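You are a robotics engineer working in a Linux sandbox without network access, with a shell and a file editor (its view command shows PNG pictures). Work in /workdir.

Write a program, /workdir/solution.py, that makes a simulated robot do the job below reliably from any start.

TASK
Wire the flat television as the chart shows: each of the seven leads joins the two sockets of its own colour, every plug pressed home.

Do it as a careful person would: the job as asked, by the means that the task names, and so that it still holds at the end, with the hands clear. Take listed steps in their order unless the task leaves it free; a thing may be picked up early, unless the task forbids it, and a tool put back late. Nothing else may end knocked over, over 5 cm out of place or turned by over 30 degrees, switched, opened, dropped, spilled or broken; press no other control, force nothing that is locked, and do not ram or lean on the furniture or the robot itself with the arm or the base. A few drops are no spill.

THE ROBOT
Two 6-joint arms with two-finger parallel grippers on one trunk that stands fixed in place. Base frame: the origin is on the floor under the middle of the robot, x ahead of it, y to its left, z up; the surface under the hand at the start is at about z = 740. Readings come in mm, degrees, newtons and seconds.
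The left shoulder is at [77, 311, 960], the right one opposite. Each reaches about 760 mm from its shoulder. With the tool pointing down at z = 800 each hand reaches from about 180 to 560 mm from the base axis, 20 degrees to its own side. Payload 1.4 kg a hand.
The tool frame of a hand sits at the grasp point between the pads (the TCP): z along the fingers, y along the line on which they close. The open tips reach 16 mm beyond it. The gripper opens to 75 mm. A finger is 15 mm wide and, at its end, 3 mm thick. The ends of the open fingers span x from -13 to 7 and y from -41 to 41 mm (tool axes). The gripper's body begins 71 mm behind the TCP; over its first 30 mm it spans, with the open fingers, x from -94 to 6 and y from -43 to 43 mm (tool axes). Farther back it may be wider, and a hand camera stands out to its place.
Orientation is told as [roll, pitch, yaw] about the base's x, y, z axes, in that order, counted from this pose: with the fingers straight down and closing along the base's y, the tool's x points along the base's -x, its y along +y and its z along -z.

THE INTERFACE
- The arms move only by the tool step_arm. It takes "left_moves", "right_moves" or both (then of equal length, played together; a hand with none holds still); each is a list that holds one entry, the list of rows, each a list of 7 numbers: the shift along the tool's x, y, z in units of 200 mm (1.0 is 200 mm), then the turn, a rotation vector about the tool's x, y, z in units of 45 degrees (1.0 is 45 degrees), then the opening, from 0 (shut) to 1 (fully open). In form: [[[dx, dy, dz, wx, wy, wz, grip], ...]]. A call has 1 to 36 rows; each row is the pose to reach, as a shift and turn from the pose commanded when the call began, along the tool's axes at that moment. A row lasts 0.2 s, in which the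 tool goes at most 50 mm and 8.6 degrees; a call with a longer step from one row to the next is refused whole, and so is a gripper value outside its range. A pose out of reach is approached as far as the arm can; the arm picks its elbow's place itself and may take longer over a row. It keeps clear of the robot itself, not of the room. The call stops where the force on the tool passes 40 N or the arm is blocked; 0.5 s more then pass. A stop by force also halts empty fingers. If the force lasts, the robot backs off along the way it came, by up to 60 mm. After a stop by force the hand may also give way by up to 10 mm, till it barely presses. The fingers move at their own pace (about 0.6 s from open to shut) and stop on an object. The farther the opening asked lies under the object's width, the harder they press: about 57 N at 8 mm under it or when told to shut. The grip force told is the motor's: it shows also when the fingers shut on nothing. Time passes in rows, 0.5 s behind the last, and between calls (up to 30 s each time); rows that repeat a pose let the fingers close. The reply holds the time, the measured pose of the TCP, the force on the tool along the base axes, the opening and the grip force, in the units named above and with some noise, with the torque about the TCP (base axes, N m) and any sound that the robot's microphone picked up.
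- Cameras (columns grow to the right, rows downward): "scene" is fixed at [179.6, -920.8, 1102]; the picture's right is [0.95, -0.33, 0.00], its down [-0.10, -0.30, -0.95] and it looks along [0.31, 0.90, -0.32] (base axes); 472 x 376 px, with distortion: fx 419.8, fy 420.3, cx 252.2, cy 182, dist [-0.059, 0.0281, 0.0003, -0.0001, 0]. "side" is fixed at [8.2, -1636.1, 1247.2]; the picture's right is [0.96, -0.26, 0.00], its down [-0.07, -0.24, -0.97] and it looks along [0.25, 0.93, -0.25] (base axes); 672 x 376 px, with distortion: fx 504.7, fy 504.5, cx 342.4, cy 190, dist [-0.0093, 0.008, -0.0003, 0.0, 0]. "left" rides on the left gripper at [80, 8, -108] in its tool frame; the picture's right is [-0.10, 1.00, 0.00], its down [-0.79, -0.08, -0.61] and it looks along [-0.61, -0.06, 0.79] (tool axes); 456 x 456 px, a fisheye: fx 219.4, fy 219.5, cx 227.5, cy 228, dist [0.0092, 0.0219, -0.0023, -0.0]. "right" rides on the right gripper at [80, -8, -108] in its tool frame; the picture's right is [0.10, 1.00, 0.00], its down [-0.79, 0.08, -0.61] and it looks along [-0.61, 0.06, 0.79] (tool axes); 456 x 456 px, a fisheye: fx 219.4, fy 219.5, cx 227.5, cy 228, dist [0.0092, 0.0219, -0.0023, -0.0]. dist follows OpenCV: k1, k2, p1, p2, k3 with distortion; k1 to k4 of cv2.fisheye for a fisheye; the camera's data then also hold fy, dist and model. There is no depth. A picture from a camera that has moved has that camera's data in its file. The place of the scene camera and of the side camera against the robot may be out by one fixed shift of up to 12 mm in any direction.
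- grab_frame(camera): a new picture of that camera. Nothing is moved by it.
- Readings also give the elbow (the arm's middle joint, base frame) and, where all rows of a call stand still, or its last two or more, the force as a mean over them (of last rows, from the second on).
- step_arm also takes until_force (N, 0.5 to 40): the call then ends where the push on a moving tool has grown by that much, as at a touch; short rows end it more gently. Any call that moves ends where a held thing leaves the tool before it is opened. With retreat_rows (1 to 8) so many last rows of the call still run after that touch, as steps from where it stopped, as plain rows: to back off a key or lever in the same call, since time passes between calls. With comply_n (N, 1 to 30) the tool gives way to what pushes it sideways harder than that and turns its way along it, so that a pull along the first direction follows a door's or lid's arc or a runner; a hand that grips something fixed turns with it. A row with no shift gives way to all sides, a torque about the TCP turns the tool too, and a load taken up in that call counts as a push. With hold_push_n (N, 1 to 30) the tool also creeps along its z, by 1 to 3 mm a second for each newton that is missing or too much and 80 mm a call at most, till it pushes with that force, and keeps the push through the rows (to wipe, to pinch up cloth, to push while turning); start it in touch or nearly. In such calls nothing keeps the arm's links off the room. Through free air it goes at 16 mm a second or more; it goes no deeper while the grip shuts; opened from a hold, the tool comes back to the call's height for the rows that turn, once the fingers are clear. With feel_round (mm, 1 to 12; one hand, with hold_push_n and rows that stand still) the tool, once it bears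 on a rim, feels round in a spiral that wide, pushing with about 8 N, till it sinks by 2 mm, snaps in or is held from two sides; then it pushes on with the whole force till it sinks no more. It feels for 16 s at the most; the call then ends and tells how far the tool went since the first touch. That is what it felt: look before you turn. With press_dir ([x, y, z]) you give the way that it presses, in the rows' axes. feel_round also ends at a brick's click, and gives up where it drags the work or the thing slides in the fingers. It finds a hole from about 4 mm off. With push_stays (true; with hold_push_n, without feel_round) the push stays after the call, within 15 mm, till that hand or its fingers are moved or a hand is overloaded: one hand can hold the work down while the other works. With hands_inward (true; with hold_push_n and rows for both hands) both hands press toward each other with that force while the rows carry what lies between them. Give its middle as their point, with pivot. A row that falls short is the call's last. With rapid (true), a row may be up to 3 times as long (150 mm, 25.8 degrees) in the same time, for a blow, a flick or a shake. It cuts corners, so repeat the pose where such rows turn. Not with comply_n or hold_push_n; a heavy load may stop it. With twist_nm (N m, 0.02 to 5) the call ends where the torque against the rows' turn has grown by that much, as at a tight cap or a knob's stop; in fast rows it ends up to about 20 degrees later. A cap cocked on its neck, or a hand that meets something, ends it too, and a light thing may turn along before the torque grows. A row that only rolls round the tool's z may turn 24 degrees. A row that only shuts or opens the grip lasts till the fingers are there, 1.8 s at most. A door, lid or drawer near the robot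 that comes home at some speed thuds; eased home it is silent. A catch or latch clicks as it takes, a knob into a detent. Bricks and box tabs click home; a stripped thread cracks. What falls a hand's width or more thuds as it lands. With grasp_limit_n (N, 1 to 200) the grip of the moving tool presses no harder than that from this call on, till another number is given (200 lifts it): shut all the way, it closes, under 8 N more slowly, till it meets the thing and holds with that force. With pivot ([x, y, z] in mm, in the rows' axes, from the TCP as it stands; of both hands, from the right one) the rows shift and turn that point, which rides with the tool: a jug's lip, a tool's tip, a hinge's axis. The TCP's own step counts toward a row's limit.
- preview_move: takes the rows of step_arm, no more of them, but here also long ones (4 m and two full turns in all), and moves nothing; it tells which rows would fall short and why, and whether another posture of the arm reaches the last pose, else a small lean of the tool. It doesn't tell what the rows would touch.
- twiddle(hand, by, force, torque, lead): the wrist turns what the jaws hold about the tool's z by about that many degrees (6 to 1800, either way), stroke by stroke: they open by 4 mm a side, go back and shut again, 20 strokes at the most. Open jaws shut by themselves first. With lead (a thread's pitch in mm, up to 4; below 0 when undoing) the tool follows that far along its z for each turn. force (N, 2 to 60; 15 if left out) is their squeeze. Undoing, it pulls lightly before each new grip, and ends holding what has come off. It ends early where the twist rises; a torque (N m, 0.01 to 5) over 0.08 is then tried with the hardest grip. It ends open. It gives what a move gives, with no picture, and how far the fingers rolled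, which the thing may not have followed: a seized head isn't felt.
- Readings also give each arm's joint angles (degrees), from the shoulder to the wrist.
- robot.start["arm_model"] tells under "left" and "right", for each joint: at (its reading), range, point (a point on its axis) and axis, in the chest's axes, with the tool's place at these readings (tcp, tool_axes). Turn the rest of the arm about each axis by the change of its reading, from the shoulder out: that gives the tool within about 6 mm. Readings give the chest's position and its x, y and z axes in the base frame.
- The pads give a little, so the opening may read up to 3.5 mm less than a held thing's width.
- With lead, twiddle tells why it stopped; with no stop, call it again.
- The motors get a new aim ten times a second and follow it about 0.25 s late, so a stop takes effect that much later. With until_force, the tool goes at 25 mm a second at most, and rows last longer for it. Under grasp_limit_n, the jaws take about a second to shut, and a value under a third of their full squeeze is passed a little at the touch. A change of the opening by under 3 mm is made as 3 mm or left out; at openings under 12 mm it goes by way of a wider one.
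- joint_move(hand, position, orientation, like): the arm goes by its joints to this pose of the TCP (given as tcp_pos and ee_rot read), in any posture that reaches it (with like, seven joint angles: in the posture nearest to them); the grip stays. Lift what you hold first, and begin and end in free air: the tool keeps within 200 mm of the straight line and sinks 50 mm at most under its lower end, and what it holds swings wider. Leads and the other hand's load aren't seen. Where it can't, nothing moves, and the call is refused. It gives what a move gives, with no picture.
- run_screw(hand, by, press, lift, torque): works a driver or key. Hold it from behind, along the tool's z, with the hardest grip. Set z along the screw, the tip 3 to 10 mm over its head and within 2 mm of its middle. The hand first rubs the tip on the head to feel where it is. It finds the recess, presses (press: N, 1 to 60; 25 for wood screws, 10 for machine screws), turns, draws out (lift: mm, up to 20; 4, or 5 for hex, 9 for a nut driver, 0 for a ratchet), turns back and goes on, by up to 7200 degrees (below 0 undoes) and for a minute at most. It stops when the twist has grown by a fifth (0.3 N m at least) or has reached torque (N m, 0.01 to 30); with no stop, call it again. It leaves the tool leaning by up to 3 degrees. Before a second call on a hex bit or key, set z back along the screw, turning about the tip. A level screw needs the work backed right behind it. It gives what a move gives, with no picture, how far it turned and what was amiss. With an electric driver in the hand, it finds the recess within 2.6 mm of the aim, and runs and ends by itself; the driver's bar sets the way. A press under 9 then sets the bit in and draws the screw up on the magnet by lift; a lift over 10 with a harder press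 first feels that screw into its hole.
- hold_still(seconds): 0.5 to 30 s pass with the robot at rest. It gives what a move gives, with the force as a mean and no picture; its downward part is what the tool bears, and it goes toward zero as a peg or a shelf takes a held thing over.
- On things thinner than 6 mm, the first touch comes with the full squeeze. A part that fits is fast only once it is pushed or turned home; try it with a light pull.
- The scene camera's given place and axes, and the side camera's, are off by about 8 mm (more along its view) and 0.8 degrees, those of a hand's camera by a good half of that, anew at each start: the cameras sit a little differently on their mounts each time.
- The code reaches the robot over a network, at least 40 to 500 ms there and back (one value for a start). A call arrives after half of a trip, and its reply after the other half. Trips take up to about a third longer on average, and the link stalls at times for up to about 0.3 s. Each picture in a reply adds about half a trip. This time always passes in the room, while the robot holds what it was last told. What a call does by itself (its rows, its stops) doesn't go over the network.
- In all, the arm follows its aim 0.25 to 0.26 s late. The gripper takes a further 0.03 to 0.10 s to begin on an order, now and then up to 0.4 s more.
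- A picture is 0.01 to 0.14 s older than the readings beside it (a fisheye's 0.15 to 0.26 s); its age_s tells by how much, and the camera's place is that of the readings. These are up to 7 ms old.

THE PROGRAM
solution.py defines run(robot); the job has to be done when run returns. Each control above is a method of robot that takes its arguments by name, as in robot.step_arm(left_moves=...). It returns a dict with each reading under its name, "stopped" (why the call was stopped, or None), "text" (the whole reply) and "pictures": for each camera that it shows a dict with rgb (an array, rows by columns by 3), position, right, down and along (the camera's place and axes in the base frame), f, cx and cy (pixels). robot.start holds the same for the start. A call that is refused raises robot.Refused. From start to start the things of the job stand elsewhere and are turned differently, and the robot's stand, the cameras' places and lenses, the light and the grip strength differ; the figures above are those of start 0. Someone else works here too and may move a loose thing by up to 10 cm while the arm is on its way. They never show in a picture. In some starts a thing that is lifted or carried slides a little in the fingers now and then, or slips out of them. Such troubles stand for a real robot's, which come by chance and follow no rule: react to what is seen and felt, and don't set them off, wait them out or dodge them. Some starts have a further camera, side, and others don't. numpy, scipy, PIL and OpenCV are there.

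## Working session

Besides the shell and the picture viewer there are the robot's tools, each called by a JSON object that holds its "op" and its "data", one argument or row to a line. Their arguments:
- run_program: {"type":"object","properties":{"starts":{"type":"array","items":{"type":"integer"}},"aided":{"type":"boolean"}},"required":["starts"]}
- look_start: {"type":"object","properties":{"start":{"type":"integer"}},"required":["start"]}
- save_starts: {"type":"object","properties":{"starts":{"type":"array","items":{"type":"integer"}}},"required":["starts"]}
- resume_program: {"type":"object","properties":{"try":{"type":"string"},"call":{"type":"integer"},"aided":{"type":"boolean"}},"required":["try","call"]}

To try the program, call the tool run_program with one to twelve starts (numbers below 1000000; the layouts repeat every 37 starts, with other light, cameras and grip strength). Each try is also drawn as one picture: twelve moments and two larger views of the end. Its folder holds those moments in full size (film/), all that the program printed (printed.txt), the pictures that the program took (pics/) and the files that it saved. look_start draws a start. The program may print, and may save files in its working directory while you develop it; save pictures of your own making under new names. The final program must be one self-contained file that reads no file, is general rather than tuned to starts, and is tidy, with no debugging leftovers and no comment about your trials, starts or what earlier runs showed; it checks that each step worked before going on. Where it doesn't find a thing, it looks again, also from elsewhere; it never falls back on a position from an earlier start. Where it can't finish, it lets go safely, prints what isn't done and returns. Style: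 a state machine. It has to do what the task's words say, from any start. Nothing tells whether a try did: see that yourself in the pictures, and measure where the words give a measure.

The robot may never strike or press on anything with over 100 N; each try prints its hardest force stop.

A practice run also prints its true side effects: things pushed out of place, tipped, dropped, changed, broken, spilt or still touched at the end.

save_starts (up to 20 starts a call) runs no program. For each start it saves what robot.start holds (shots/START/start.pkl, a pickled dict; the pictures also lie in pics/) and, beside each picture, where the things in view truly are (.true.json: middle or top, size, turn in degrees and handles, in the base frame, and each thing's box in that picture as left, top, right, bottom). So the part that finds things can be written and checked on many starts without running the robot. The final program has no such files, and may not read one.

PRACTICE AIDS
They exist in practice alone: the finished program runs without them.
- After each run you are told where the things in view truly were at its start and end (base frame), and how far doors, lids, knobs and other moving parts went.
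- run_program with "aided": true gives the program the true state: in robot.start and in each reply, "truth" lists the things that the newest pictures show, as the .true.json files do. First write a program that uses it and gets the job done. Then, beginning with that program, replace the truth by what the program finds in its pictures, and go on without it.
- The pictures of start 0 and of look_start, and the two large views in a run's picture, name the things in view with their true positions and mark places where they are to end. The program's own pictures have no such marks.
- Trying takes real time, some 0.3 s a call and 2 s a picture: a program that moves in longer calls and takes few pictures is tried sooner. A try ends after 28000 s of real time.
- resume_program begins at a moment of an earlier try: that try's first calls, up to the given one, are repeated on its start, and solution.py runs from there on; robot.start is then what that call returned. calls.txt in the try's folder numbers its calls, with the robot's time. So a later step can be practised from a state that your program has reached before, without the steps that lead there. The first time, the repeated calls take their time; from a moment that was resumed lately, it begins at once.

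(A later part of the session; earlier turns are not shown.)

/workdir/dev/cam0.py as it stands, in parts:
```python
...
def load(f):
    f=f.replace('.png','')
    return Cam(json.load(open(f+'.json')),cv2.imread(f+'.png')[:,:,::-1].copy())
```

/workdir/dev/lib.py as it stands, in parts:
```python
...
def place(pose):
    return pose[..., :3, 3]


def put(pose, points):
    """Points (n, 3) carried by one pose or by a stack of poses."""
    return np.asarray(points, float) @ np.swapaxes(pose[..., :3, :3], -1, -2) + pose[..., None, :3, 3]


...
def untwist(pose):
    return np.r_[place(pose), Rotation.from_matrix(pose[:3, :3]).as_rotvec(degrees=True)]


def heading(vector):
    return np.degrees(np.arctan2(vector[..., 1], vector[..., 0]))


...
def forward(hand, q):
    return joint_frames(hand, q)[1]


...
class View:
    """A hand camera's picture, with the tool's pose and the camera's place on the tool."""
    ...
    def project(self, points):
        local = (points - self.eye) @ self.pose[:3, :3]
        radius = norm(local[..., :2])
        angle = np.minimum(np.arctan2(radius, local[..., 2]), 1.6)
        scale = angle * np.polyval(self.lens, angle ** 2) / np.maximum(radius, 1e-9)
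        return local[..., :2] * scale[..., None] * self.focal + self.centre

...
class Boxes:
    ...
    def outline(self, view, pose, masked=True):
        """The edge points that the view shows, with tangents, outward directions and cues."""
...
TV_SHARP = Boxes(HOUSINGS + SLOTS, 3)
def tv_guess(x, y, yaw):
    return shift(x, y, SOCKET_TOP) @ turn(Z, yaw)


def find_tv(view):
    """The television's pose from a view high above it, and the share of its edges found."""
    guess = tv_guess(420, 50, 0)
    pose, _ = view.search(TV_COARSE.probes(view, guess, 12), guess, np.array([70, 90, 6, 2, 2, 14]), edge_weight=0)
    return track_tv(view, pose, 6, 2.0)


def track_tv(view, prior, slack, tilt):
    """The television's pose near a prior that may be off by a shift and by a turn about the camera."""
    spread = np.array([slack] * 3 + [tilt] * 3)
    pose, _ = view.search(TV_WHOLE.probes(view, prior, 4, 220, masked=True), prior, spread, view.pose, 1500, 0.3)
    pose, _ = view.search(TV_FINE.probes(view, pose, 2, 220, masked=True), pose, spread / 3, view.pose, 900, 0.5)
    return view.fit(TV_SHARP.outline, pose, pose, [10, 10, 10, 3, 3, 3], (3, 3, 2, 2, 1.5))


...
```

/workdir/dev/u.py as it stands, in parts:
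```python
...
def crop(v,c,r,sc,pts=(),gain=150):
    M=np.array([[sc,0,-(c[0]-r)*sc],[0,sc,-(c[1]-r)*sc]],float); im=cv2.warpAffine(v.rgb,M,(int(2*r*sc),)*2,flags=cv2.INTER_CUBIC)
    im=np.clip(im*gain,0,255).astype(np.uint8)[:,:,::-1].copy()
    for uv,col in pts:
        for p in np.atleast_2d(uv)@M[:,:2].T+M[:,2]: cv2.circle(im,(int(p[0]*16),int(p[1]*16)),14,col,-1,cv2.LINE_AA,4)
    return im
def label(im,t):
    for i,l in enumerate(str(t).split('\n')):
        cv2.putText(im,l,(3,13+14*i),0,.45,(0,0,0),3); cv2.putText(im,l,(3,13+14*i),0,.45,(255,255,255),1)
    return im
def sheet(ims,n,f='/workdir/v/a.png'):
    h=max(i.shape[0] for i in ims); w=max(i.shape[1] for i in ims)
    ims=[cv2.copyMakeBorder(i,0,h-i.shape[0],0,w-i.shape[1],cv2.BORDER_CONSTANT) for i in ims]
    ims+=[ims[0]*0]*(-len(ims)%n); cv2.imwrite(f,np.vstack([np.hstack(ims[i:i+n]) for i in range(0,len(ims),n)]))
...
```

{"op": "run_program", "data": {
  "starts": [0,3,12,15,17,18],
  "aided": true
}}

```text
start 0: the program ran to its end; ended at 97 s after 66 calls; force stops 0; side effects: none; picture: runs/019_start0/film.png
truly, at the start (base frame, mm): brown lead middle [603.0, -294.0, 744.0]; brown plug middle [500.0, -335.0, 748.0], turned -69.0 degrees; brown plug middle [706.0, -254.0, 748.0], turned -69.0 degrees; orange lead middle [415.0, 338.0, 744.0]; orange plug middle [306.0, 286.0, 748.0], turned -64.0 degrees; orange plug middle [524.0, 391.0, 748.0], turned -64.0 degrees; red lead middle [591.0, -430.0, 744.0]; red plug middle [470.0, -473.0, 748.0], turned -71.0 degrees; red plug middle [712.0, -388.0, 748.0], turned -71.0 degrees; blue lead middle [479.0, 258.0, 744.0]; blue plug middle [357.0, 267.0, 748.0], turned -94.0 degrees; blue plug middle [600.0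, 248.0, 748.0], turned -94.0 degrees; yellow lead middle [538.0, 290.0, 744.0]; yellow plug middle [410.0, 295.0, 748.0], turned -92.0 degrees; yellow plug middle [666.0, 287.0, 748.0], turned -92.0 degrees; white lead middle [489.0, -271.0, 744.0]
truly, at the end (base frame, mm): brown lead middle [603.0, -294.0, 744.0]; brown plug middle [500.0, -335.0, 748.0], turned -69.0 degrees; brown plug middle [706.0, -254.0, 748.0], turned -69.0 degrees; orange lead middle [415.0, 338.0, 744.0]; orange plug middle [306.0, 286.0, 748.0], turned -64.0 degrees; orange plug middle [524.0, 391.0, 748.0], turned -64.0 degrees; red lead middle [591.0, -430.0, 744.0]; red plug middle [470.0, -473.0, 748.0], turned -71.0 degrees; red plug middle [712.0, -388.0, 748.0], turned -71.0 degrees; blue lead middle [479.0, 258.0, 744.0]; blue plug middle [357.0, 267.0, 748.0], turned -94.0 degrees; blue plug middle [600.0, 248.0, 748.0], turned -94.0 degrees; yellow lead middle [538.0, 290.0, 744.0]; yellow plug middle [410.0, 295.0, 748.0], turned -92.0 degrees; yellow plug middle [666.0, 287.0, 748.0], turned -92.0 degrees; white lead middle [489.0, -271.0, 744.0]
left [-0.05 -0.02 -0.03 -0.02 -0.02 -0.05]
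1.0 [ 0.49  0.97 -1.18  0.71 -0.31  1.59] [ 0.07 -0.03 -0.07 -0.01 -0.01  0.07]
right [-0.03  0.03 -0.07  0.04 -0.01  0.07]
2.1 [ 0.29  1.04 -1.05  0.82 -0.03  1.88] [-0.03 -0.06  0.07 -0.1   0.07  0.07]
True
left 0.6164658634538153 [439.18 -16.6  785.6   -0.68  -4.25 -10.93]
True
right 0.5689655172413793 [434.29   3.4  785.1    1.96  -2.11 -12.09]

start 3: the program ran to its end; ended at 75 s after 56 calls; force stops 0; side effects: none; picture: runs/019_start3/film.png
truly, at the start (base frame, mm): brown lead middle [314.0, -205.0, 744.0]; brown plug middle [206.0, -185.0, 748.0], turned -100.0 degrees; brown plug middle [423.0, -224.0, 748.0], turned -100.0 degrees; orange lead middle [319.0, 539.0, 744.0]; orange plug middle [198.0, 542.0, 748.0], turned -92.0 degrees; orange plug middle [440.0, 535.0, 748.0], turned -92.0 degrees; red lead middle [508.0, -277.0, 744.0]; red plug middle [380.0, -278.0, 748.0], turned -90.0 degrees; red plug middle [636.0, -276.0, 748.0], turned -90.0 degrees; blue lead middle [301.0, 358.0, 744.0]; blue plug middle [180.0, 354.0, 748.0], turned -88.0 degrees; blue plug middle [423.0, 362.0, 748.0], turned -88.0 degrees; yellow lead middle [338.0, 382.0, 744.0]; yellow plug middle [210.0, 389.0, 748.0], turned -93.0 degrees; yellow plug middle [466.0, 374.0, 748.0], turned -93.0 degrees; white lead middle [393.0, -183.0, 744.0]
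truly, at the end (base frame, mm): brown lead middle [314.0, -205.0, 744.0]; brown plug middle [206.0, -185.0, 748.0], turned -100.0 degrees; brown plug middle [423.0, -224.0, 748.0], turned -100.0 degrees; orange lead middle [319.0, 539.0, 744.0]; orange plug middle [198.0, 542.0, 748.0], turned -92.0 degrees; orange plug middle [440.0, 535.0, 748.0], turned -92.0 degrees; red lead middle [508.0, -277.0, 744.0]; red plug middle [380.0, -278.0, 748.0], turned -90.0 degrees; red plug middle [636.0, -276.0, 748.0], turned -90.0 degrees; blue lead middle [301.0, 358.0, 744.0]; blue plug middle [180.0, 354.0, 748.0], turned -88.0 degrees; blue plug middle [423.0, 362.0, 748.0], turned -88.0 degrees; yellow lead middle [338.0, 382.0, 744.0]; yellow plug middle [210.0, 389.0, 748.0], turned -93.0 degrees; yellow plug middle [466.0, 374.0, 748.0], turned -93.0 degrees; white lead middle [393.0, -183.0, 744.0]
left [-0.06 -0.07  0.01 -0.08  0.04 -0.06]
1.3 [-0.39 -0.65 -1.08  1.86 -0.06 -3.39] [-0.01  0.05 -0.06  0.04 -0.06 -0.01]
right [ 0.02  0.01  0.02 -0.01  0.03  0.02]
3.0 [-0.37 -0.95  0.87  0.94 -0.51 -3.07] [ 0.02 -0.05  0.08  0.03 -0.01  0.11]
True
left 0.6241610738255033 [376.95 116.88 780.04  -0.23  -3.    -1.52]
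True
right 0.5938461538461538 [390.79 135.98 791.16   0.9   -5.34  -5.16]

start 12: the program ran to its end; ended at 67 s after 56 calls; force stops 0; side effects: none; picture: runs/019_start12/film.png
truly, at the start (base frame, mm): brown lead middle [540.0, -261.0, 744.0]; brown plug middle [429.0, -265.0, 748.0], turned -88.0 degrees; brown plug middle [650.0, -257.0, 748.0], turned -88.0 degrees; orange lead middle [401.0, 413.0, 744.0]; orange plug middle [281.0, 400.0, 748.0], turned -84.0 degrees; orange plug middle [521.0, 427.0, 748.0], turned -84.0 degrees; red lead middle [468.0, -364.0, 744.0]; red plug middle [340.0, -361.0, 748.0], turned -91.0 degrees; red plug middle [596.0, -367.0, 748.0], turned -91.0 degrees; blue lead middle [550.0, 366.0, 744.0]; blue plug middle [435.0, 329.0, 748.0], turned -82.0 degrees; blue plug middle [653.0, 427.0, 748.0], turned -53.0 degrees; yellow lead middle [531.0, 364.0, 745.0]; yellow plug middle [409.0, 400.0, 748.0], turned -105.0 degrees; yellow plug middle [653.0, 322.0, 748.0], turned -110.0 degrees; white lead middle [460.0, -194.0, 744.0]
truly, at the end (base frame, mm): brown lead middle [540.0, -261.0, 744.0]; brown plug middle [429.0, -265.0, 748.0], turned -88.0 degrees; brown plug middle [650.0, -257.0, 748.0], turned -88.0 degrees; orange lead middle [401.0, 413.0, 744.0]; orange plug middle [281.0, 400.0, 748.0], turned -84.0 degrees; orange plug middle [521.0, 427.0, 748.0], turned -84.0 degrees; red lead middle [468.0, -364.0, 744.0]; red plug middle [340.0, -361.0, 748.0], turned -91.0 degrees; red plug middle [596.0, -367.0, 748.0], turned -91.0 degrees; blue lead middle [550.0, 366.0, 744.0]; blue plug middle [435.0, 329.0, 748.0], turned -82.0 degrees; blue plug middle [653.0, 427.0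, 748.0], turned -53.0 degrees; yellow lead middle [531.0, 364.0, 745.0]; yellow plug middle [409.0, 400.0, 748.0], turned -105.0 degrees; yellow plug middle [653.0, 322.0, 748.0], turned -110.0 degrees; white lead middle [460.0, -194.0, 744.0]
left [-0.   -0.07  0.06 -0.01  0.03 -0.  ]
1.4 [-0.27 -0.78  0.67  0.95 -0.2  -2.97] [ 0.01  0.02 -0.02 -0.07  0.    0.01]
right [ 0.03 -0.03  0.06 -0.    0.01  0.03]
2.2 [ 0.36  0.82 -1.26  0.74 -0.41  0.46] [ 0.04  0.03 -0.14  0.12 -0.01  0.04]
True
left 0.6321243523316062 [467.41  73.57 787.15  -0.22  -3.53   6.64]
True
right 0.6767515923566879 [468.64  78.68 784.45   0.36  -3.1    5.19]

start 15: the program ran to its end; ended at 67 s after 56 calls; force stops 0; side effects: none; picture: runs/019_start15/film.png
truly, at the start (base frame, mm): brown lead middle [478.0, -287.0, 745.0]; brown plug middle [383.0, -230.0, 748.0], turned -128.0 degrees; brown plug middle [581.0, -322.0, 748.0], turned -102.0 degrees; orange lead middle [524.0, 447.0, 744.0]; orange plug middle [405.0, 431.0, 748.0], turned -82.0 degrees; orange plug middle [644.0, 464.0, 748.0], turned -82.0 degrees; red lead middle [532.0, -325.0, 744.0]; red plug middle [405.0, -310.0, 748.0], turned -97.0 degrees; red plug middle [659.0, -339.0, 748.0], turned -97.0 degrees; blue lead middle [578.0, 294.0, 744.0]; blue plug middle [458.0, 318.0, 748.0], turned -101.0 degrees; blue plug middle [697.0, 270.0, 748.0], turned -101.0 degrees; yellow lead middle [645.0, 327.0, 744.0]; yellow plug middle [524.0, 370.0, 748.0], turned -109.0 degrees; yellow plug middle [766.0, 285.0, 748.0], turned -109.0 degrees; white lead middle [480.0, -260.0, 744.0]
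truly, at the end (base frame, mm): brown lead middle [478.0, -287.0, 745.0]; brown plug middle [383.0, -230.0, 748.0], turned -128.0 degrees; brown plug middle [581.0, -322.0, 748.0], turned -102.0 degrees; orange lead middle [524.0, 447.0, 744.0]; orange plug middle [405.0, 431.0, 748.0], turned -82.0 degrees; orange plug middle [644.0, 464.0, 748.0], turned -82.0 degrees; red lead middle [532.0, -325.0, 744.0]; red plug middle [405.0, -310.0, 748.0], turned -97.0 degrees; red plug middle [659.0, -339.0, 748.0], turned -97.0 degrees; blue lead middle [578.0, 294.0, 744.0]; blue plug middle [458.0, 318.0, 748.0], turned -101.0 degrees; blue plug middle [697.0, 270.0, 748.0], turned -101.0 degrees; yellow lead middle [645.0, 327.0, 744.0]; yellow plug middle [524.0, 370.0, 748.0], turned -109.0 degrees; yellow plug middle [766.0, 285.0, 748.0], turned -109.0 degrees; white lead middle [480.0, -260.0, 744.0]
left [-0.06  0.05  0.01  0.01 -0.04  0.04]
0.9 [ 0.43  0.62 -1.05  0.47 -0.09  2.33] [ 0.01  0.02 -0.03  0.05  0.01  0.11]
right [ 0.02  0.04 -0.01 -0.    0.07  0.02]
2.5 [-0.22 -1.11  1.03  0.59 -0.98 -3.11] [-0.03 -0.11  0.15 -0.13  0.02 -0.03]
True
left 0.6455479452054794 [459.54  79.99 775.49   3.47   3.44   2.38]
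True
right 0.6585365853658537 [483.99  61.05 789.48   0.06  -5.24   3.72]

start 17: the program ran to its end; ended at 93 s after 64 calls; force stops 0; side effects: none; picture: runs/019_start17/film.png
truly, at the start (base frame, mm): brown lead middle [413.0, -343.0, 744.0]; brown plug middle [306.0, -314.0, 748.0], turned -106.0 degrees; brown plug middle [520.0, -370.0, 748.0], turned -102.0 degrees; orange lead middle [425.0, 330.0, 744.0]; orange plug middle [305.0, 344.0, 748.0], turned -97.0 degrees; orange plug middle [544.0, 315.0, 748.0], turned -97.0 degrees; red lead middle [519.0, -385.0, 744.0]; red plug middle [396.0, -350.0, 748.0], turned -109.0 degrees; red plug middle [644.0, -411.0, 748.0], turned -101.0 degrees; blue lead middle [525.0, 237.0, 744.0]; blue plug middle [404.0, 246.0, 748.0], turned -98.0 degrees; blue plug middle [647.0, 239.0, 748.0], turned -88.0 degrees; yellow lead middle [543.0, 250.0, 745.0]; yellow plug middle [424.0, 295.0, 748.0], turned -107.0 degrees; yellow plug middle [658.0, 193.0, 748.0], turned -120.0 degrees; white lead middle [512.0, -309.0, 744.0]
truly, at the end (base frame, mm): brown lead middle [413.0, -343.0, 744.0]; brown plug middle [306.0, -314.0, 748.0], turned -106.0 degrees; brown plug middle [520.0, -370.0, 748.0], turned -102.0 degrees; orange lead middle [425.0, 330.0, 744.0]; orange plug middle [305.0, 344.0, 748.0], turned -97.0 degrees; orange plug middle [544.0, 315.0, 748.0], turned -97.0 degrees; red lead middle [519.0, -385.0, 744.0]; red plug middle [396.0, -350.0, 748.0], turned -109.0 degrees; red plug middle [644.0, -411.0, 748.0], turned -101.0 degrees; blue lead middle [525.0, 237.0, 744.0]; blue plug middle [404.0, 246.0, 748.0], turned -98.0 degrees; blue plug middle [647.0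, 239.0, 748.0], turned -88.0 degrees; yellow lead middle [543.0, 250.0, 745.0]; yellow plug middle [424.0, 295.0, 748.0], turned -107.0 degrees; yellow plug middle [658.0, 193.0, 748.0], turned -120.0 degrees; white lead middle [512.0, -309.0, 744.0]
left [0.04 0.05 0.03 0.01 0.1  0.04]
1.1 [ 0.24  1.12 -0.77  2.74 -0.34  1.51] [ 0.02  0.03  0.04 -0.08 -0.04 -0.01]
right [ 0.   -0.08  0.05 -0.01  0.07  0.  ]
2.6 [-0.24 -0.77 -1.11  1.49 -0.37 -3.24] [-0.06  0.03  0.01 -0.02 -0.07  0.04]
True
left 0.6405109489051095 [454.54  -8.19 789.56  -3.15  -2.63  -2.67]
True
right 0.6476190476190476 [462.65  11.69 782.85  -0.99  -6.22  -0.49]

start 18: the program ran to its end; ended at 76 s after 62 calls; force stops 0; side effects: none; picture: runs/019_start18/film.png
truly, at the start (base frame, mm): brown lead middle [387.0, -173.0, 745.0]; brown plug middle [281.0, -149.0, 748.0], turned -111.0 degrees; brown plug middle [493.0, -158.0, 748.0], turned -70.0 degrees; orange lead middle [313.0, 539.0, 744.0]; orange plug middle [193.0, 547.0, 748.0], turned -93.0 degrees; orange plug middle [434.0, 533.0, 748.0], turned -91.0 degrees; red lead middle [450.0, -304.0, 744.0]; red plug middle [327.0, -268.0, 748.0], turned -106.0 degrees; red plug middle [572.0, -340.0, 748.0], turned -107.0 degrees; blue lead middle [490.0, 372.0, 744.0]; blue plug middle [368.0, 380.0, 748.0], turned -94.0 degrees; blue plug middle [611.0, 364.0, 748.0], turned -94.0 degrees; yellow lead middle [325.0, 430.0, 744.0]; yellow plug middle [204.0, 389.0, 748.0], turned -71.0 degrees; yellow plug middle [447.0, 472.0, 748.0], turned -71.0 degrees; white lead middle [362.0, -162.0, 744.0]
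truly, at the end (base frame, mm): brown lead middle [387.0, -173.0, 745.0]; brown plug middle [281.0, -149.0, 748.0], turned -111.0 degrees; brown plug middle [493.0, -158.0, 748.0], turned -70.0 degrees; orange lead middle [313.0, 539.0, 744.0]; orange plug middle [193.0, 547.0, 748.0], turned -93.0 degrees; orange plug middle [434.0, 533.0, 748.0], turned -91.0 degrees; red lead middle [450.0, -304.0, 744.0]; red plug middle [327.0, -268.0, 748.0], turned -106.0 degrees; red plug middle [572.0, -340.0, 748.0], turned -107.0 degrees; blue lead middle [490.0, 372.0, 744.0]; blue plug middle [368.0, 380.0, 748.0], turned -94.0 degrees; blue plug middle [611.0, 364.0, 748.0], turned -94.0 degrees; yellow lead middle [325.0, 430.0, 744.0]; yellow plug middle [204.0, 389.0, 748.0], turned -71.0 degrees; yellow plug middle [447.0, 472.0, 748.0], turned -71.0 degrees; white lead middle [362.0, -162.0, 744.0]
left [-0.05  0.02 -0.06 -0.02 -0.03  0.05]
1.1 [ 0.3  -0.25  1.2   1.56  0.    3.28] [-0.01 -0.05  0.01 -0.06  0.    0.06]
right [ 0.    0.01 -0.01 -0.08  0.07  0.  ]
2.7 [-0.32 -1.07  0.89  0.42 -0.33 -3.32] [-0.03 -0.06  0.01 -0.   -0.03 -0.03]
True
left 0.6242774566473989 [342.65 144.81 785.41   1.94   1.68   2.46]
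True
right 0.7547169811320755 [355.57 145.07 786.45   4.15   0.16   0.02]
```

```bash
cd /workdir; cat > dev/t.py <<'E'
from u import *
R=[]; ims=[]
for s in (0,3,12,15,17,18):
    D=pickle.load(open(f'runs/019_start{s}/D.pkl','rb'))
    for d in D:
        h=d['h']; tool=forward(h,d['q']); v=View(d['pic'],tool,d['mount'],d['gap'],d['bal'])
        if d['tag'].startswith('leads') or d['tag']=='back': continue
        if d['tag']=='top': tv,f=find_tv(v); g=tv_guess(*place(tv)[:2],heading(tv[:3,0])); 
        else: tv,f=track_tv(v,g,12,2.5)
        d.update(s=s,tv=tv,f=f,n=len(TV_SHARP.outline(v,tv)[0])); R.append(d)
        if s in(0,17): print(s,h[0],d['tag'].ljust(11),'%.2f'%f,d['n'],untwist(tv).round(1),(d['aim']-d['q']).round(1))
        if s==17 and ' ' in d['tag']: ims.append(label(crop(v,(228,130),125,1.5,[(v.project(put(tv,TV_SHARP.outline(v,tv)[0])),(255,0,255))]),f"{d['tag']} {f:.2f}"))
print(np.sort([d['f'] for d in R])[:20])
pickle.dump(R,open('dev/R.pkl','wb')); sheet(ims[:15],5)
E
python3 dev/t.py
```

```text
0 l top         0.62 498 [439.2 -16.6 785.6  -0.7  -4.2 -10.9] [ 0.4  1.4 -1.1  0.6  1.   1. ]
0 l mid         0.60 622 [434.9 -20.7 786.6  -1.2  -2.9 -11. ] [ 0.4  1.   1.3 -1.4 -0.8 -1. ]
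0 l mid         0.59 696 [433.6 -18.1 786.8  -1.3  -2.6 -11.4] [-0.6 -0.   1.1  0.3  0.5  0.7]
0 l mid         0.57 430 [436.3 -23.  789.5  -1.2  -2.7 -11.2] [ 0.4  1.6 -1.4 -0.6 -1.  -1. ]
0 l red0 -90    0.47 450 [434.6 -20.8 786.8  -0.8  -2.1 -11.1] [ 0.1  1.2  0.3 -1.2 -1.6 -1.1]
0 l red1 -90    0.49 641 [435.5 -14.4 785.5  -1.1  -3.1 -11.3] [-0.1 -2.   1.1  0.5 -1.3 -0.7]
0 l white1 -90  0.54 461 [432.9 -20.1 789.2  -1.7  -2.9 -11.4] [ 0.3 -1.3  0.1 -0.6  1.   1.2]
0 l brown1 -90  0.46 639 [431.3 -12.3 785.3   0.5  -2.7 -11.1] [-0.2 -1.4  0.7  0.6 -1.  -0.8]
0 l brown0 0    0.52 531 [431.4 -14.7 787.6  -0.4  -2.7 -11.5] [ 0.5 -1.1  0.8 -1.1  1.2  1.2]
0 l orange0 -90 0.50 710 [435.5 -11.7 779.2  -0.8  -2.7 -11.1] [-0.4  1.5 -1.5  1.2 -1.  -1.1]
0 l orange1 0   0.49 223 [434.  -16.  786.3  -0.8  -2.2 -10.6] [ 0.4 -2.   1.3 -1.4  1.2  1.1]
0 r top         0.64 470 [434.5   1.9 784.3   3.   -1.5 -11.8] [-0.4 -0.   1.6 -1.   0.7  0.5]
0 r mid         0.57 599 [428.3   1.3 784.7   2.1  -0.4 -12.1] [ 0.4 -0.5  0.7 -1.2 -0.7 -1. ]
0 r mid         0.58 689 [432.   -7.1 783.9   2.   -0.4 -12.3] [-0.3 -1.2  1.1  0.4  0.6  1. ]
0 r mid         0.54 368 [421.8  -3.  783.8   1.7  -0.6 -12.2] [ 0.1  1.3 -1.1 -0.5 -0.7 -1.3]
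0 r green0 90   0.55 542 [425.3  -9.7 780.7   1.4   1.6 -11.8] [-0.3 -1.7  1.2 -1.8 -0.9  0.5]
0 r green1 90   0.54 703 [432.8 -10.4 786.5   1.7   0.8 -11.6] [-0.3 -1.4  0.7  1.1 -1.1 -1.3]
0 r yellow0 90  0.57 713 [433.4 -11.9 785.9   1.9   0.9 -11.6] [-0.6 -1.2  0.7 -0.  -0.8 -1. ]
0 r yellow1 90  0.53 692 [436.  -11.2 787.8   1.7   0.6 -11.6] [-0.3  1.3 -1.5  1.3 -0.9 -0.7]
0 r blue0 90    0.52 664 [433.4  -6.1 787.5   2.    0.8 -11.4] [-0.1  1.6 -1.4  0.9  0.8  0.6]
0 r blue1 90    0.53 510 [432.1  -6.9 788.    1.4   0.8 -10.6] [ 0.3  1.9 -2.4  1.5  0.8  0.7]
0 r blue1 0     0.52 259 [431.5  -0.4 784.    4.   -0.  -10.3] [ 0.2 -0.7  0.8 -1.1  1.5  1.1]
17 l top         0.64 548 [454.5  -8.2 789.7  -3.2  -2.5  -2.7] [ 0.2  1.6 -0.9  0.6  1.   1.1]
17 l mid         0.60 607 [452.   -8.5 786.3  -3.4  -1.8  -3.3] [ 0.4  1.4  0.4 -1.1 -0.7 -1.1]
17 l mid         0.57 698 [450.   -3.8 786.2  -3.5  -1.8  -1.9] [-0.4 -0.1  0.5  0.7  0.5  1.3]
17 l mid         0.59 430 [451.1 -10.8 785.7  -3.6  -1.   -3.3] [ 0.3  1.5 -1.1 -0.9 -0.6 -1.2]
17 l red0 -90    0.48 435 [452.   -1.1 788.8  -2.8  -1.1  -3.2] [-0.  -1.6  0.4 -1.2 -1.2 -0.9]
17 l red1 -90    0.44 639 [452.9   2.1 791.2  -3.4  -3.   -2.6] [-0.1 -2.2  1.9 -0.5 -1.  -0.5]
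17 l white1 -90  0.49 424 [448.9  -3.2 787.3  -4.2  -1.8  -3. ] [-0.1 -1.8  0.4 -0.8  0.6  1. ]
17 l brown1 -90  0.50 682 [453.6   4.3 798.8  -2.3  -3.   -2.4] [-0.3 -1.4  0.4  0.7 -0.9 -1. ]
17 l brown0 0    0.50 576 [447.6  -0.7 793.9  -2.7  -2.1  -3.8] [ 0.6 -1.2  0.8 -1.4  1.3  1.3]
17 l orange0 -90 0.47 698 [457.1   6.4 789.   -3.   -3.4  -2.3] [-0.2  1.4 -1.   1.  -1.1 -1.4]
17 l orange1 0   0.34 272 [454.    0.7 790.5  -3.3   0.1  -2.9] [ 0.2 -1.8  0.7 -0.9  1.1  1.2]
17 r top         0.65 526 [462.7  11.7 782.7  -1.   -6.3  -0.5] [-0.   0.8  0.2  0.4  0.9  0.8]
17 r mid         0.53 600 [457.8  19.8 784.    0.3  -5.5  -0.9] [ 0.3  1.7  0.1 -0.8 -0.8 -1.1]
17 r mid         0.59 676 [451.6  16.4 783.5  -0.6  -4.5   0.5] [-0.4 -0.6 -0.2  1.2  0.6  1.2]
17 r mid         0.42 487 [458.9  24.4 791.6   0.3  -4.5  -0.5] [ 0.3  1.7 -1.5 -0.1 -1.  -1.4]
17 r green0 90   0.48 579 [452.6  21.4 791.6   0.1  -5.8  -1.2] [-0.4 -1.5  0.9 -1.5 -1.  -0.5]
17 r green1 90   0.50 730 [453.3  11.5 777.6  -2.   -4.9  -0.9] [-0.   1.6 -0.8  0.5 -1.2 -1.1]
17 r yellow0 90  0.47 681 [449.   12.  777.7  -2.2  -4.9  -0.4] [-0.4 -1.3  1.2 -1.3 -1.1 -0.8]
17 r yellow1 90  0.56 653 [452.    9.1 768.8  -2.4  -4.5  -0.6] [-0.1  1.6 -1.6  1.  -0.9 -0.3]
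17 r blue0 90    0.35 699 [455.8  14.4 775.4  -1.5  -3.   -0.9] [ 0.1  1.4 -0.6  0.4  0.4  1. ]
17 r blue1 0     0.39 202 [451.1  21.4 787.7  -0.3  -2.1  -0.5] [ 0.2  1.4 -0.8 -1.4  1.3  1.1]
[0.34 0.35 0.38 0.39 0.42 0.44 0.46 0.46 0.47 0.47 0.47 0.47 0.48 0.48 0.48 0.48 0.48 0.48 0.49 0.49]
```

View /workdir/v/a.png

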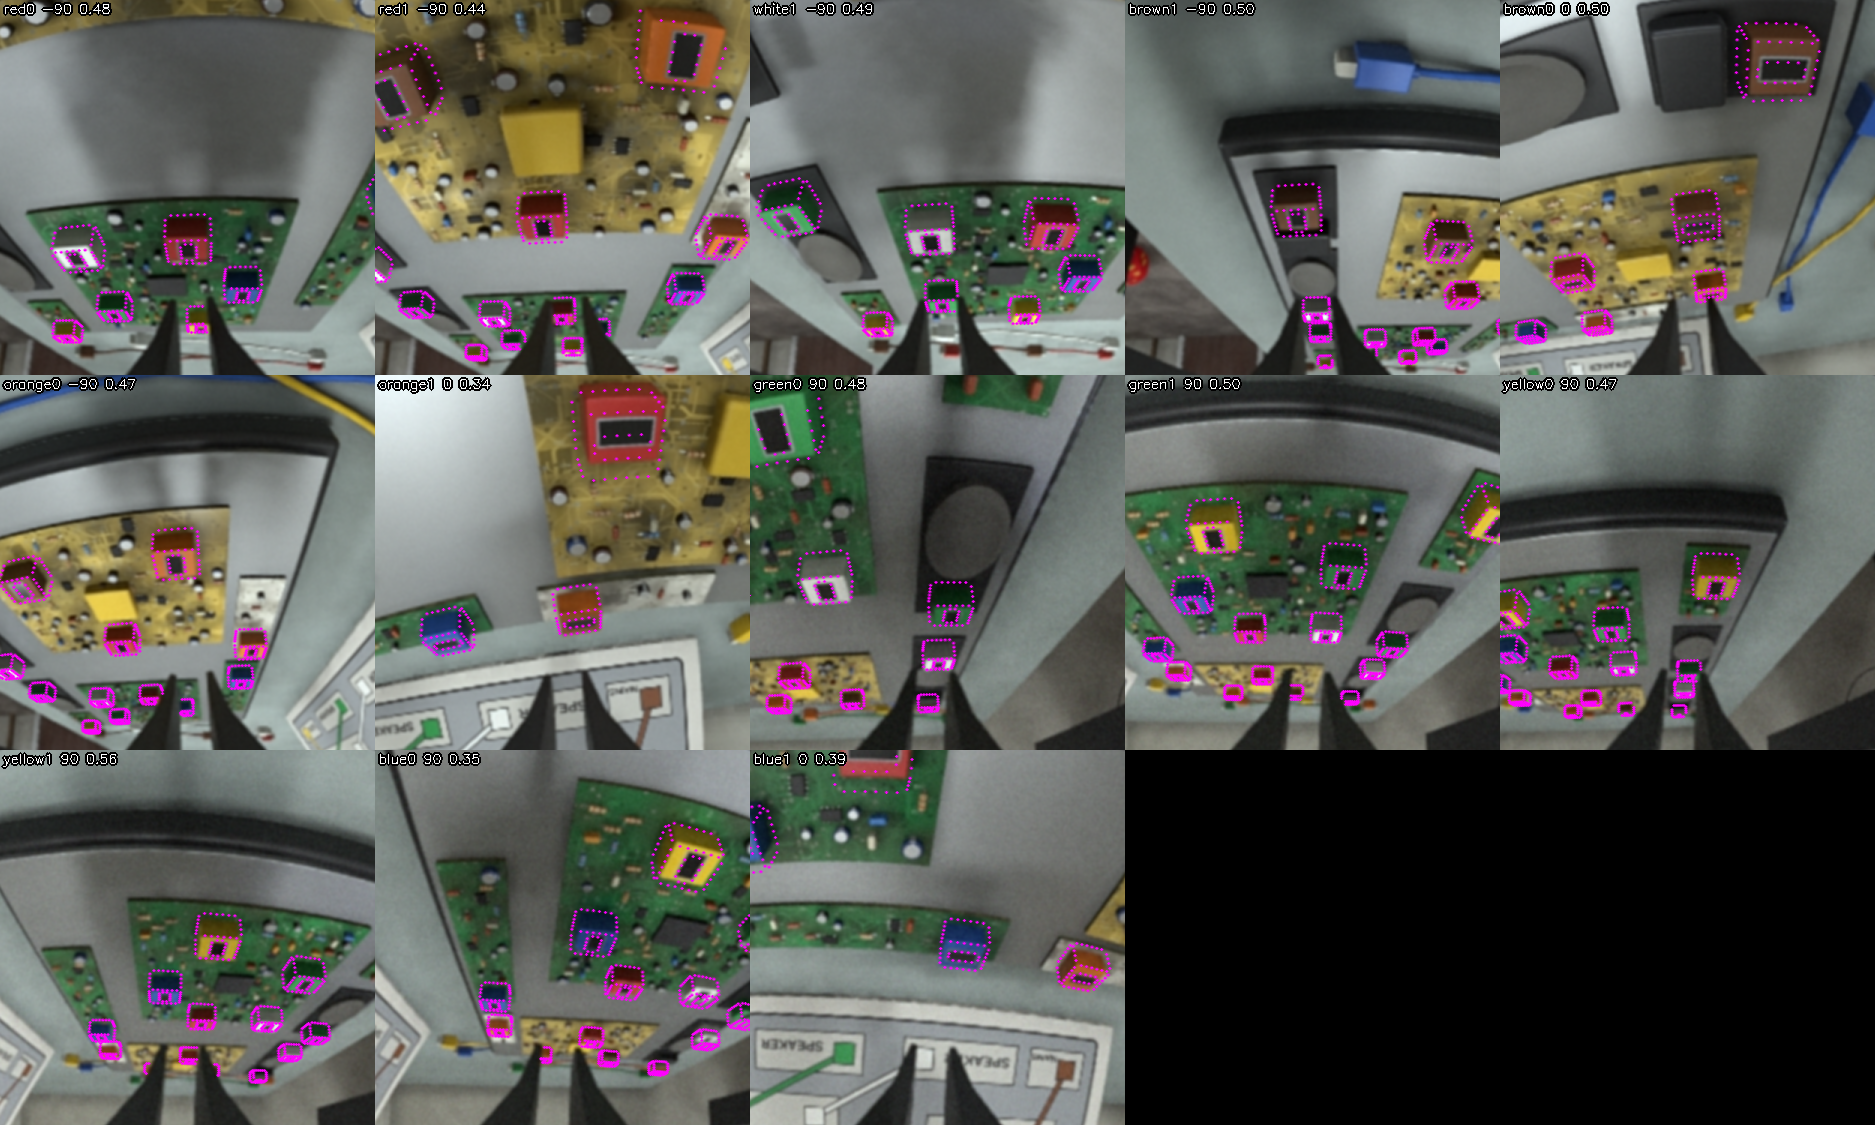

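```bash
cd /workdir; ls; ls src dev runs; cat build.sh; cat src/a_base.py
```

```text
build.sh
dev
pics
runs
shots
solution.py
src
start0
up.py
v
dev:
R.pkl
b0.py
ba.py
ba2.py
base0.py
base1.py
base2.py
base3.py
cam0.py
head.py
k.py
kin.py
kin0.py
lib.py
mounts.pkl
t.py
tvs.pkl
u.py
x1.py

runs:
002_start0
003_start0
004_start0
005_start2
006_start2
007_start0
007_start2
007_start5
007_start9
008_start2
009_start2
010_start2
011_start2
011_start5
012_start2
013_start2
014_start2
015_start2
016_start2
017_start2
018_start2
019_start0
019_start12
019_start15
019_start17
019_start18
019_start3

src:
a_base.py
b_see.py
d_move.py
#!/bin/bash
cd /workdir; cat src/[a-w]_*.py > dev/lib.py; cat dev/lib.py ${1:-src/z_run.py} > solution.py
"""Wire the flat television: seven leads, each between the two sockets of its colour.

One hand (the helper) lifts a lead by its cable.  The other (the inserter) takes the
hanging plug and seats it, then takes the second plug from the helper and seats that.
Lengths are in mm, angles in degrees, forces in N; poses are 4x4 matrices.
"""
from functools import cached_property

import cv2
import numpy as np
from scipy import ndimage
from scipy.spatial.transform import Rotation

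HANDS = ("left", "right")
OTHER = {"left": "right", "right": "left"}
SIDE = {"left": 1, "right": -1}
X, Y, Z = np.eye(3)
TABLE_Z = 740.0


# ---------------------------------------------------------------- geometry

def norm(v):
    return np.linalg.norm(v, axis=-1)


def unit(v):
    return v / np.maximum(norm(v), 1e-9)[..., None]


def frame(rot=np.eye(3), at=(0, 0, 0)):
    rot, at = np.asarray(rot, float), np.asarray(at, float)
    pose = np.zeros(np.broadcast_shapes(rot.shape[:-2], at.shape[:-1]) + (4, 4))
    pose[..., :3, :3], pose[..., :3, 3], pose[..., 3, 3] = rot, at, 1
    return pose


def shift(*by):
    return frame(at=by[0] if len(by) == 1 else np.stack(np.broadcast_arrays(*by), -1))


def turn(axis, angle=1.0):
    """A turn about the axis by angle times the axis's length."""
    vec = np.asarray(axis, float) * np.asarray(angle, float)[..., None]
    rot = Rotation.from_rotvec(vec.reshape(-1, 3), degrees=True).as_matrix()
    return frame(rot.reshape(vec.shape[:-1] + (3, 3)))


def inv(pose):
    rot = np.swapaxes(pose[..., :3, :3], -1, -2)
    return frame(rot, -(rot @ pose[..., :3, 3:])[..., 0])


def place(pose):
    return pose[..., :3, 3]


def put(pose, points):
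    """Points (n, 3) carried by one pose or by a stack of poses."""
    return np.asarray(points, float) @ np.swapaxes(pose[..., :3, :3], -1, -2) + pose[..., None, :3, 3]


def twist(x):
    """The pose of a six-vector: a shift, then a rotation vector."""
    x = np.asarray(x, float)
    return shift(x[..., :3]) @ turn(x[..., 3:])


def untwist(pose):
    return np.r_[place(pose), Rotation.from_matrix(pose[:3, :3]).as_rotvec(degrees=True)]


def heading(vector):
    return np.degrees(np.arctan2(vector[..., 1], vector[..., 0]))


DOWN = turn(Y, 180)


def attitude(yaw, pitch, roll=0.0):
    """The tool turned from fingers-down; a positive pitch lowers its camera."""
    return turn(Z, yaw) @ turn(Y, -np.asarray(pitch)) @ DOWN @ turn(Z, roll)


# ---------------------------------------------------------------- the arms

JOINT_LOW = np.array([-148.0, -88, 16, -88, 2, -118])
JOINT_HIGH = np.array([173.0, 118, 175, 88, 178, 118])
UPPER_ARM, FOREARM, ELBOW_OFFSET = 264.0, 252.24, 13.76


def joint_frames(hand, q):
    """Each joint's frame and axis, and the tool's pose, at these joint angles."""
    s = -SIDE[hand]
    q = np.asarray(q, float) - [0, 0, 90, 0, 90, 0]
    links = (((60, -300 * s, 960), s * Z), ((20, 0, 0), Y), ((0, 0, 264), Y),
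             ((245, 0, 60), Y), ((74, 0, 0), -s * Z), ((0, 0, 0), s * X))
    pose, joints = np.eye(4), []
    for i, (offset, axis) in enumerate(links):
        pose = pose @ shift(offset) @ turn(axis, q[..., i])
        joints.append((place(pose), pose[..., :3, :3] @ axis))
    return joints, pose @ shift(166.3, 0, -44) @ turn(Y, 90)


def forward(hand, q):
    return joint_frames(hand, q)[1]


def inverse(hand, pose):
    """Joint angles for tool poses, and their margin to the nearest limit (below 0: out of reach)."""
    s = -SIDE[hand]
    wrist = put(pose, [[-44, 0, -166.3]])[..., 0, :] - [60, -300 * s, 960]
    azimuth = heading(wrist)
    local = turn(Z, -azimuth) @ pose
    swing = np.degrees(np.arcsin(np.clip(local[..., 1, 2], -1, 1)))
    dip = np.arctan2(-local[..., 2, 2], local[..., 0, 2])
    out = norm(wrist[..., :2]) - 20 - 74 * np.cos(dip)
    up = wrist[..., 2] + 74 * np.sin(dip)
    k = (out ** 2 + up ** 2 - UPPER_ARM ** 2 - FOREARM ** 2) / (2 * UPPER_ARM * FOREARM)
    bend = np.arccos(np.clip(k, -1, 1))
    shoulder = np.degrees(np.arctan2(out, up) - np.arctan2(FOREARM * np.sin(bend), UPPER_ARM + FOREARM * np.cos(bend)))
    elbow = np.degrees(bend) + ELBOW_OFFSET
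    rest = turn(Z, -swing) @ turn(Y, -np.degrees(dip)) @ local
    roll = np.degrees(np.arctan2(rest[..., 2, 1], rest[..., 1, 1]))
    q = np.stack([s * azimuth, shoulder, elbow, np.degrees(dip) - shoulder - elbow + 90, 90 - s * swing, s * roll], -1)
    margin = np.minimum(q - JOINT_LOW, JOINT_HIGH - q).min(-1)
    return q, margin - 100 * np.maximum(np.abs(k) - 1, 0)


def jacobian(hand, q, point):
    """Speed of a point on the tool (m) and the tool's turn, for each radian of each joint."""
    return np.array([np.r_[np.cross(axis, point - at) / 1000, axis] for at, axis in joint_frames(hand, q)[0]]).T
```

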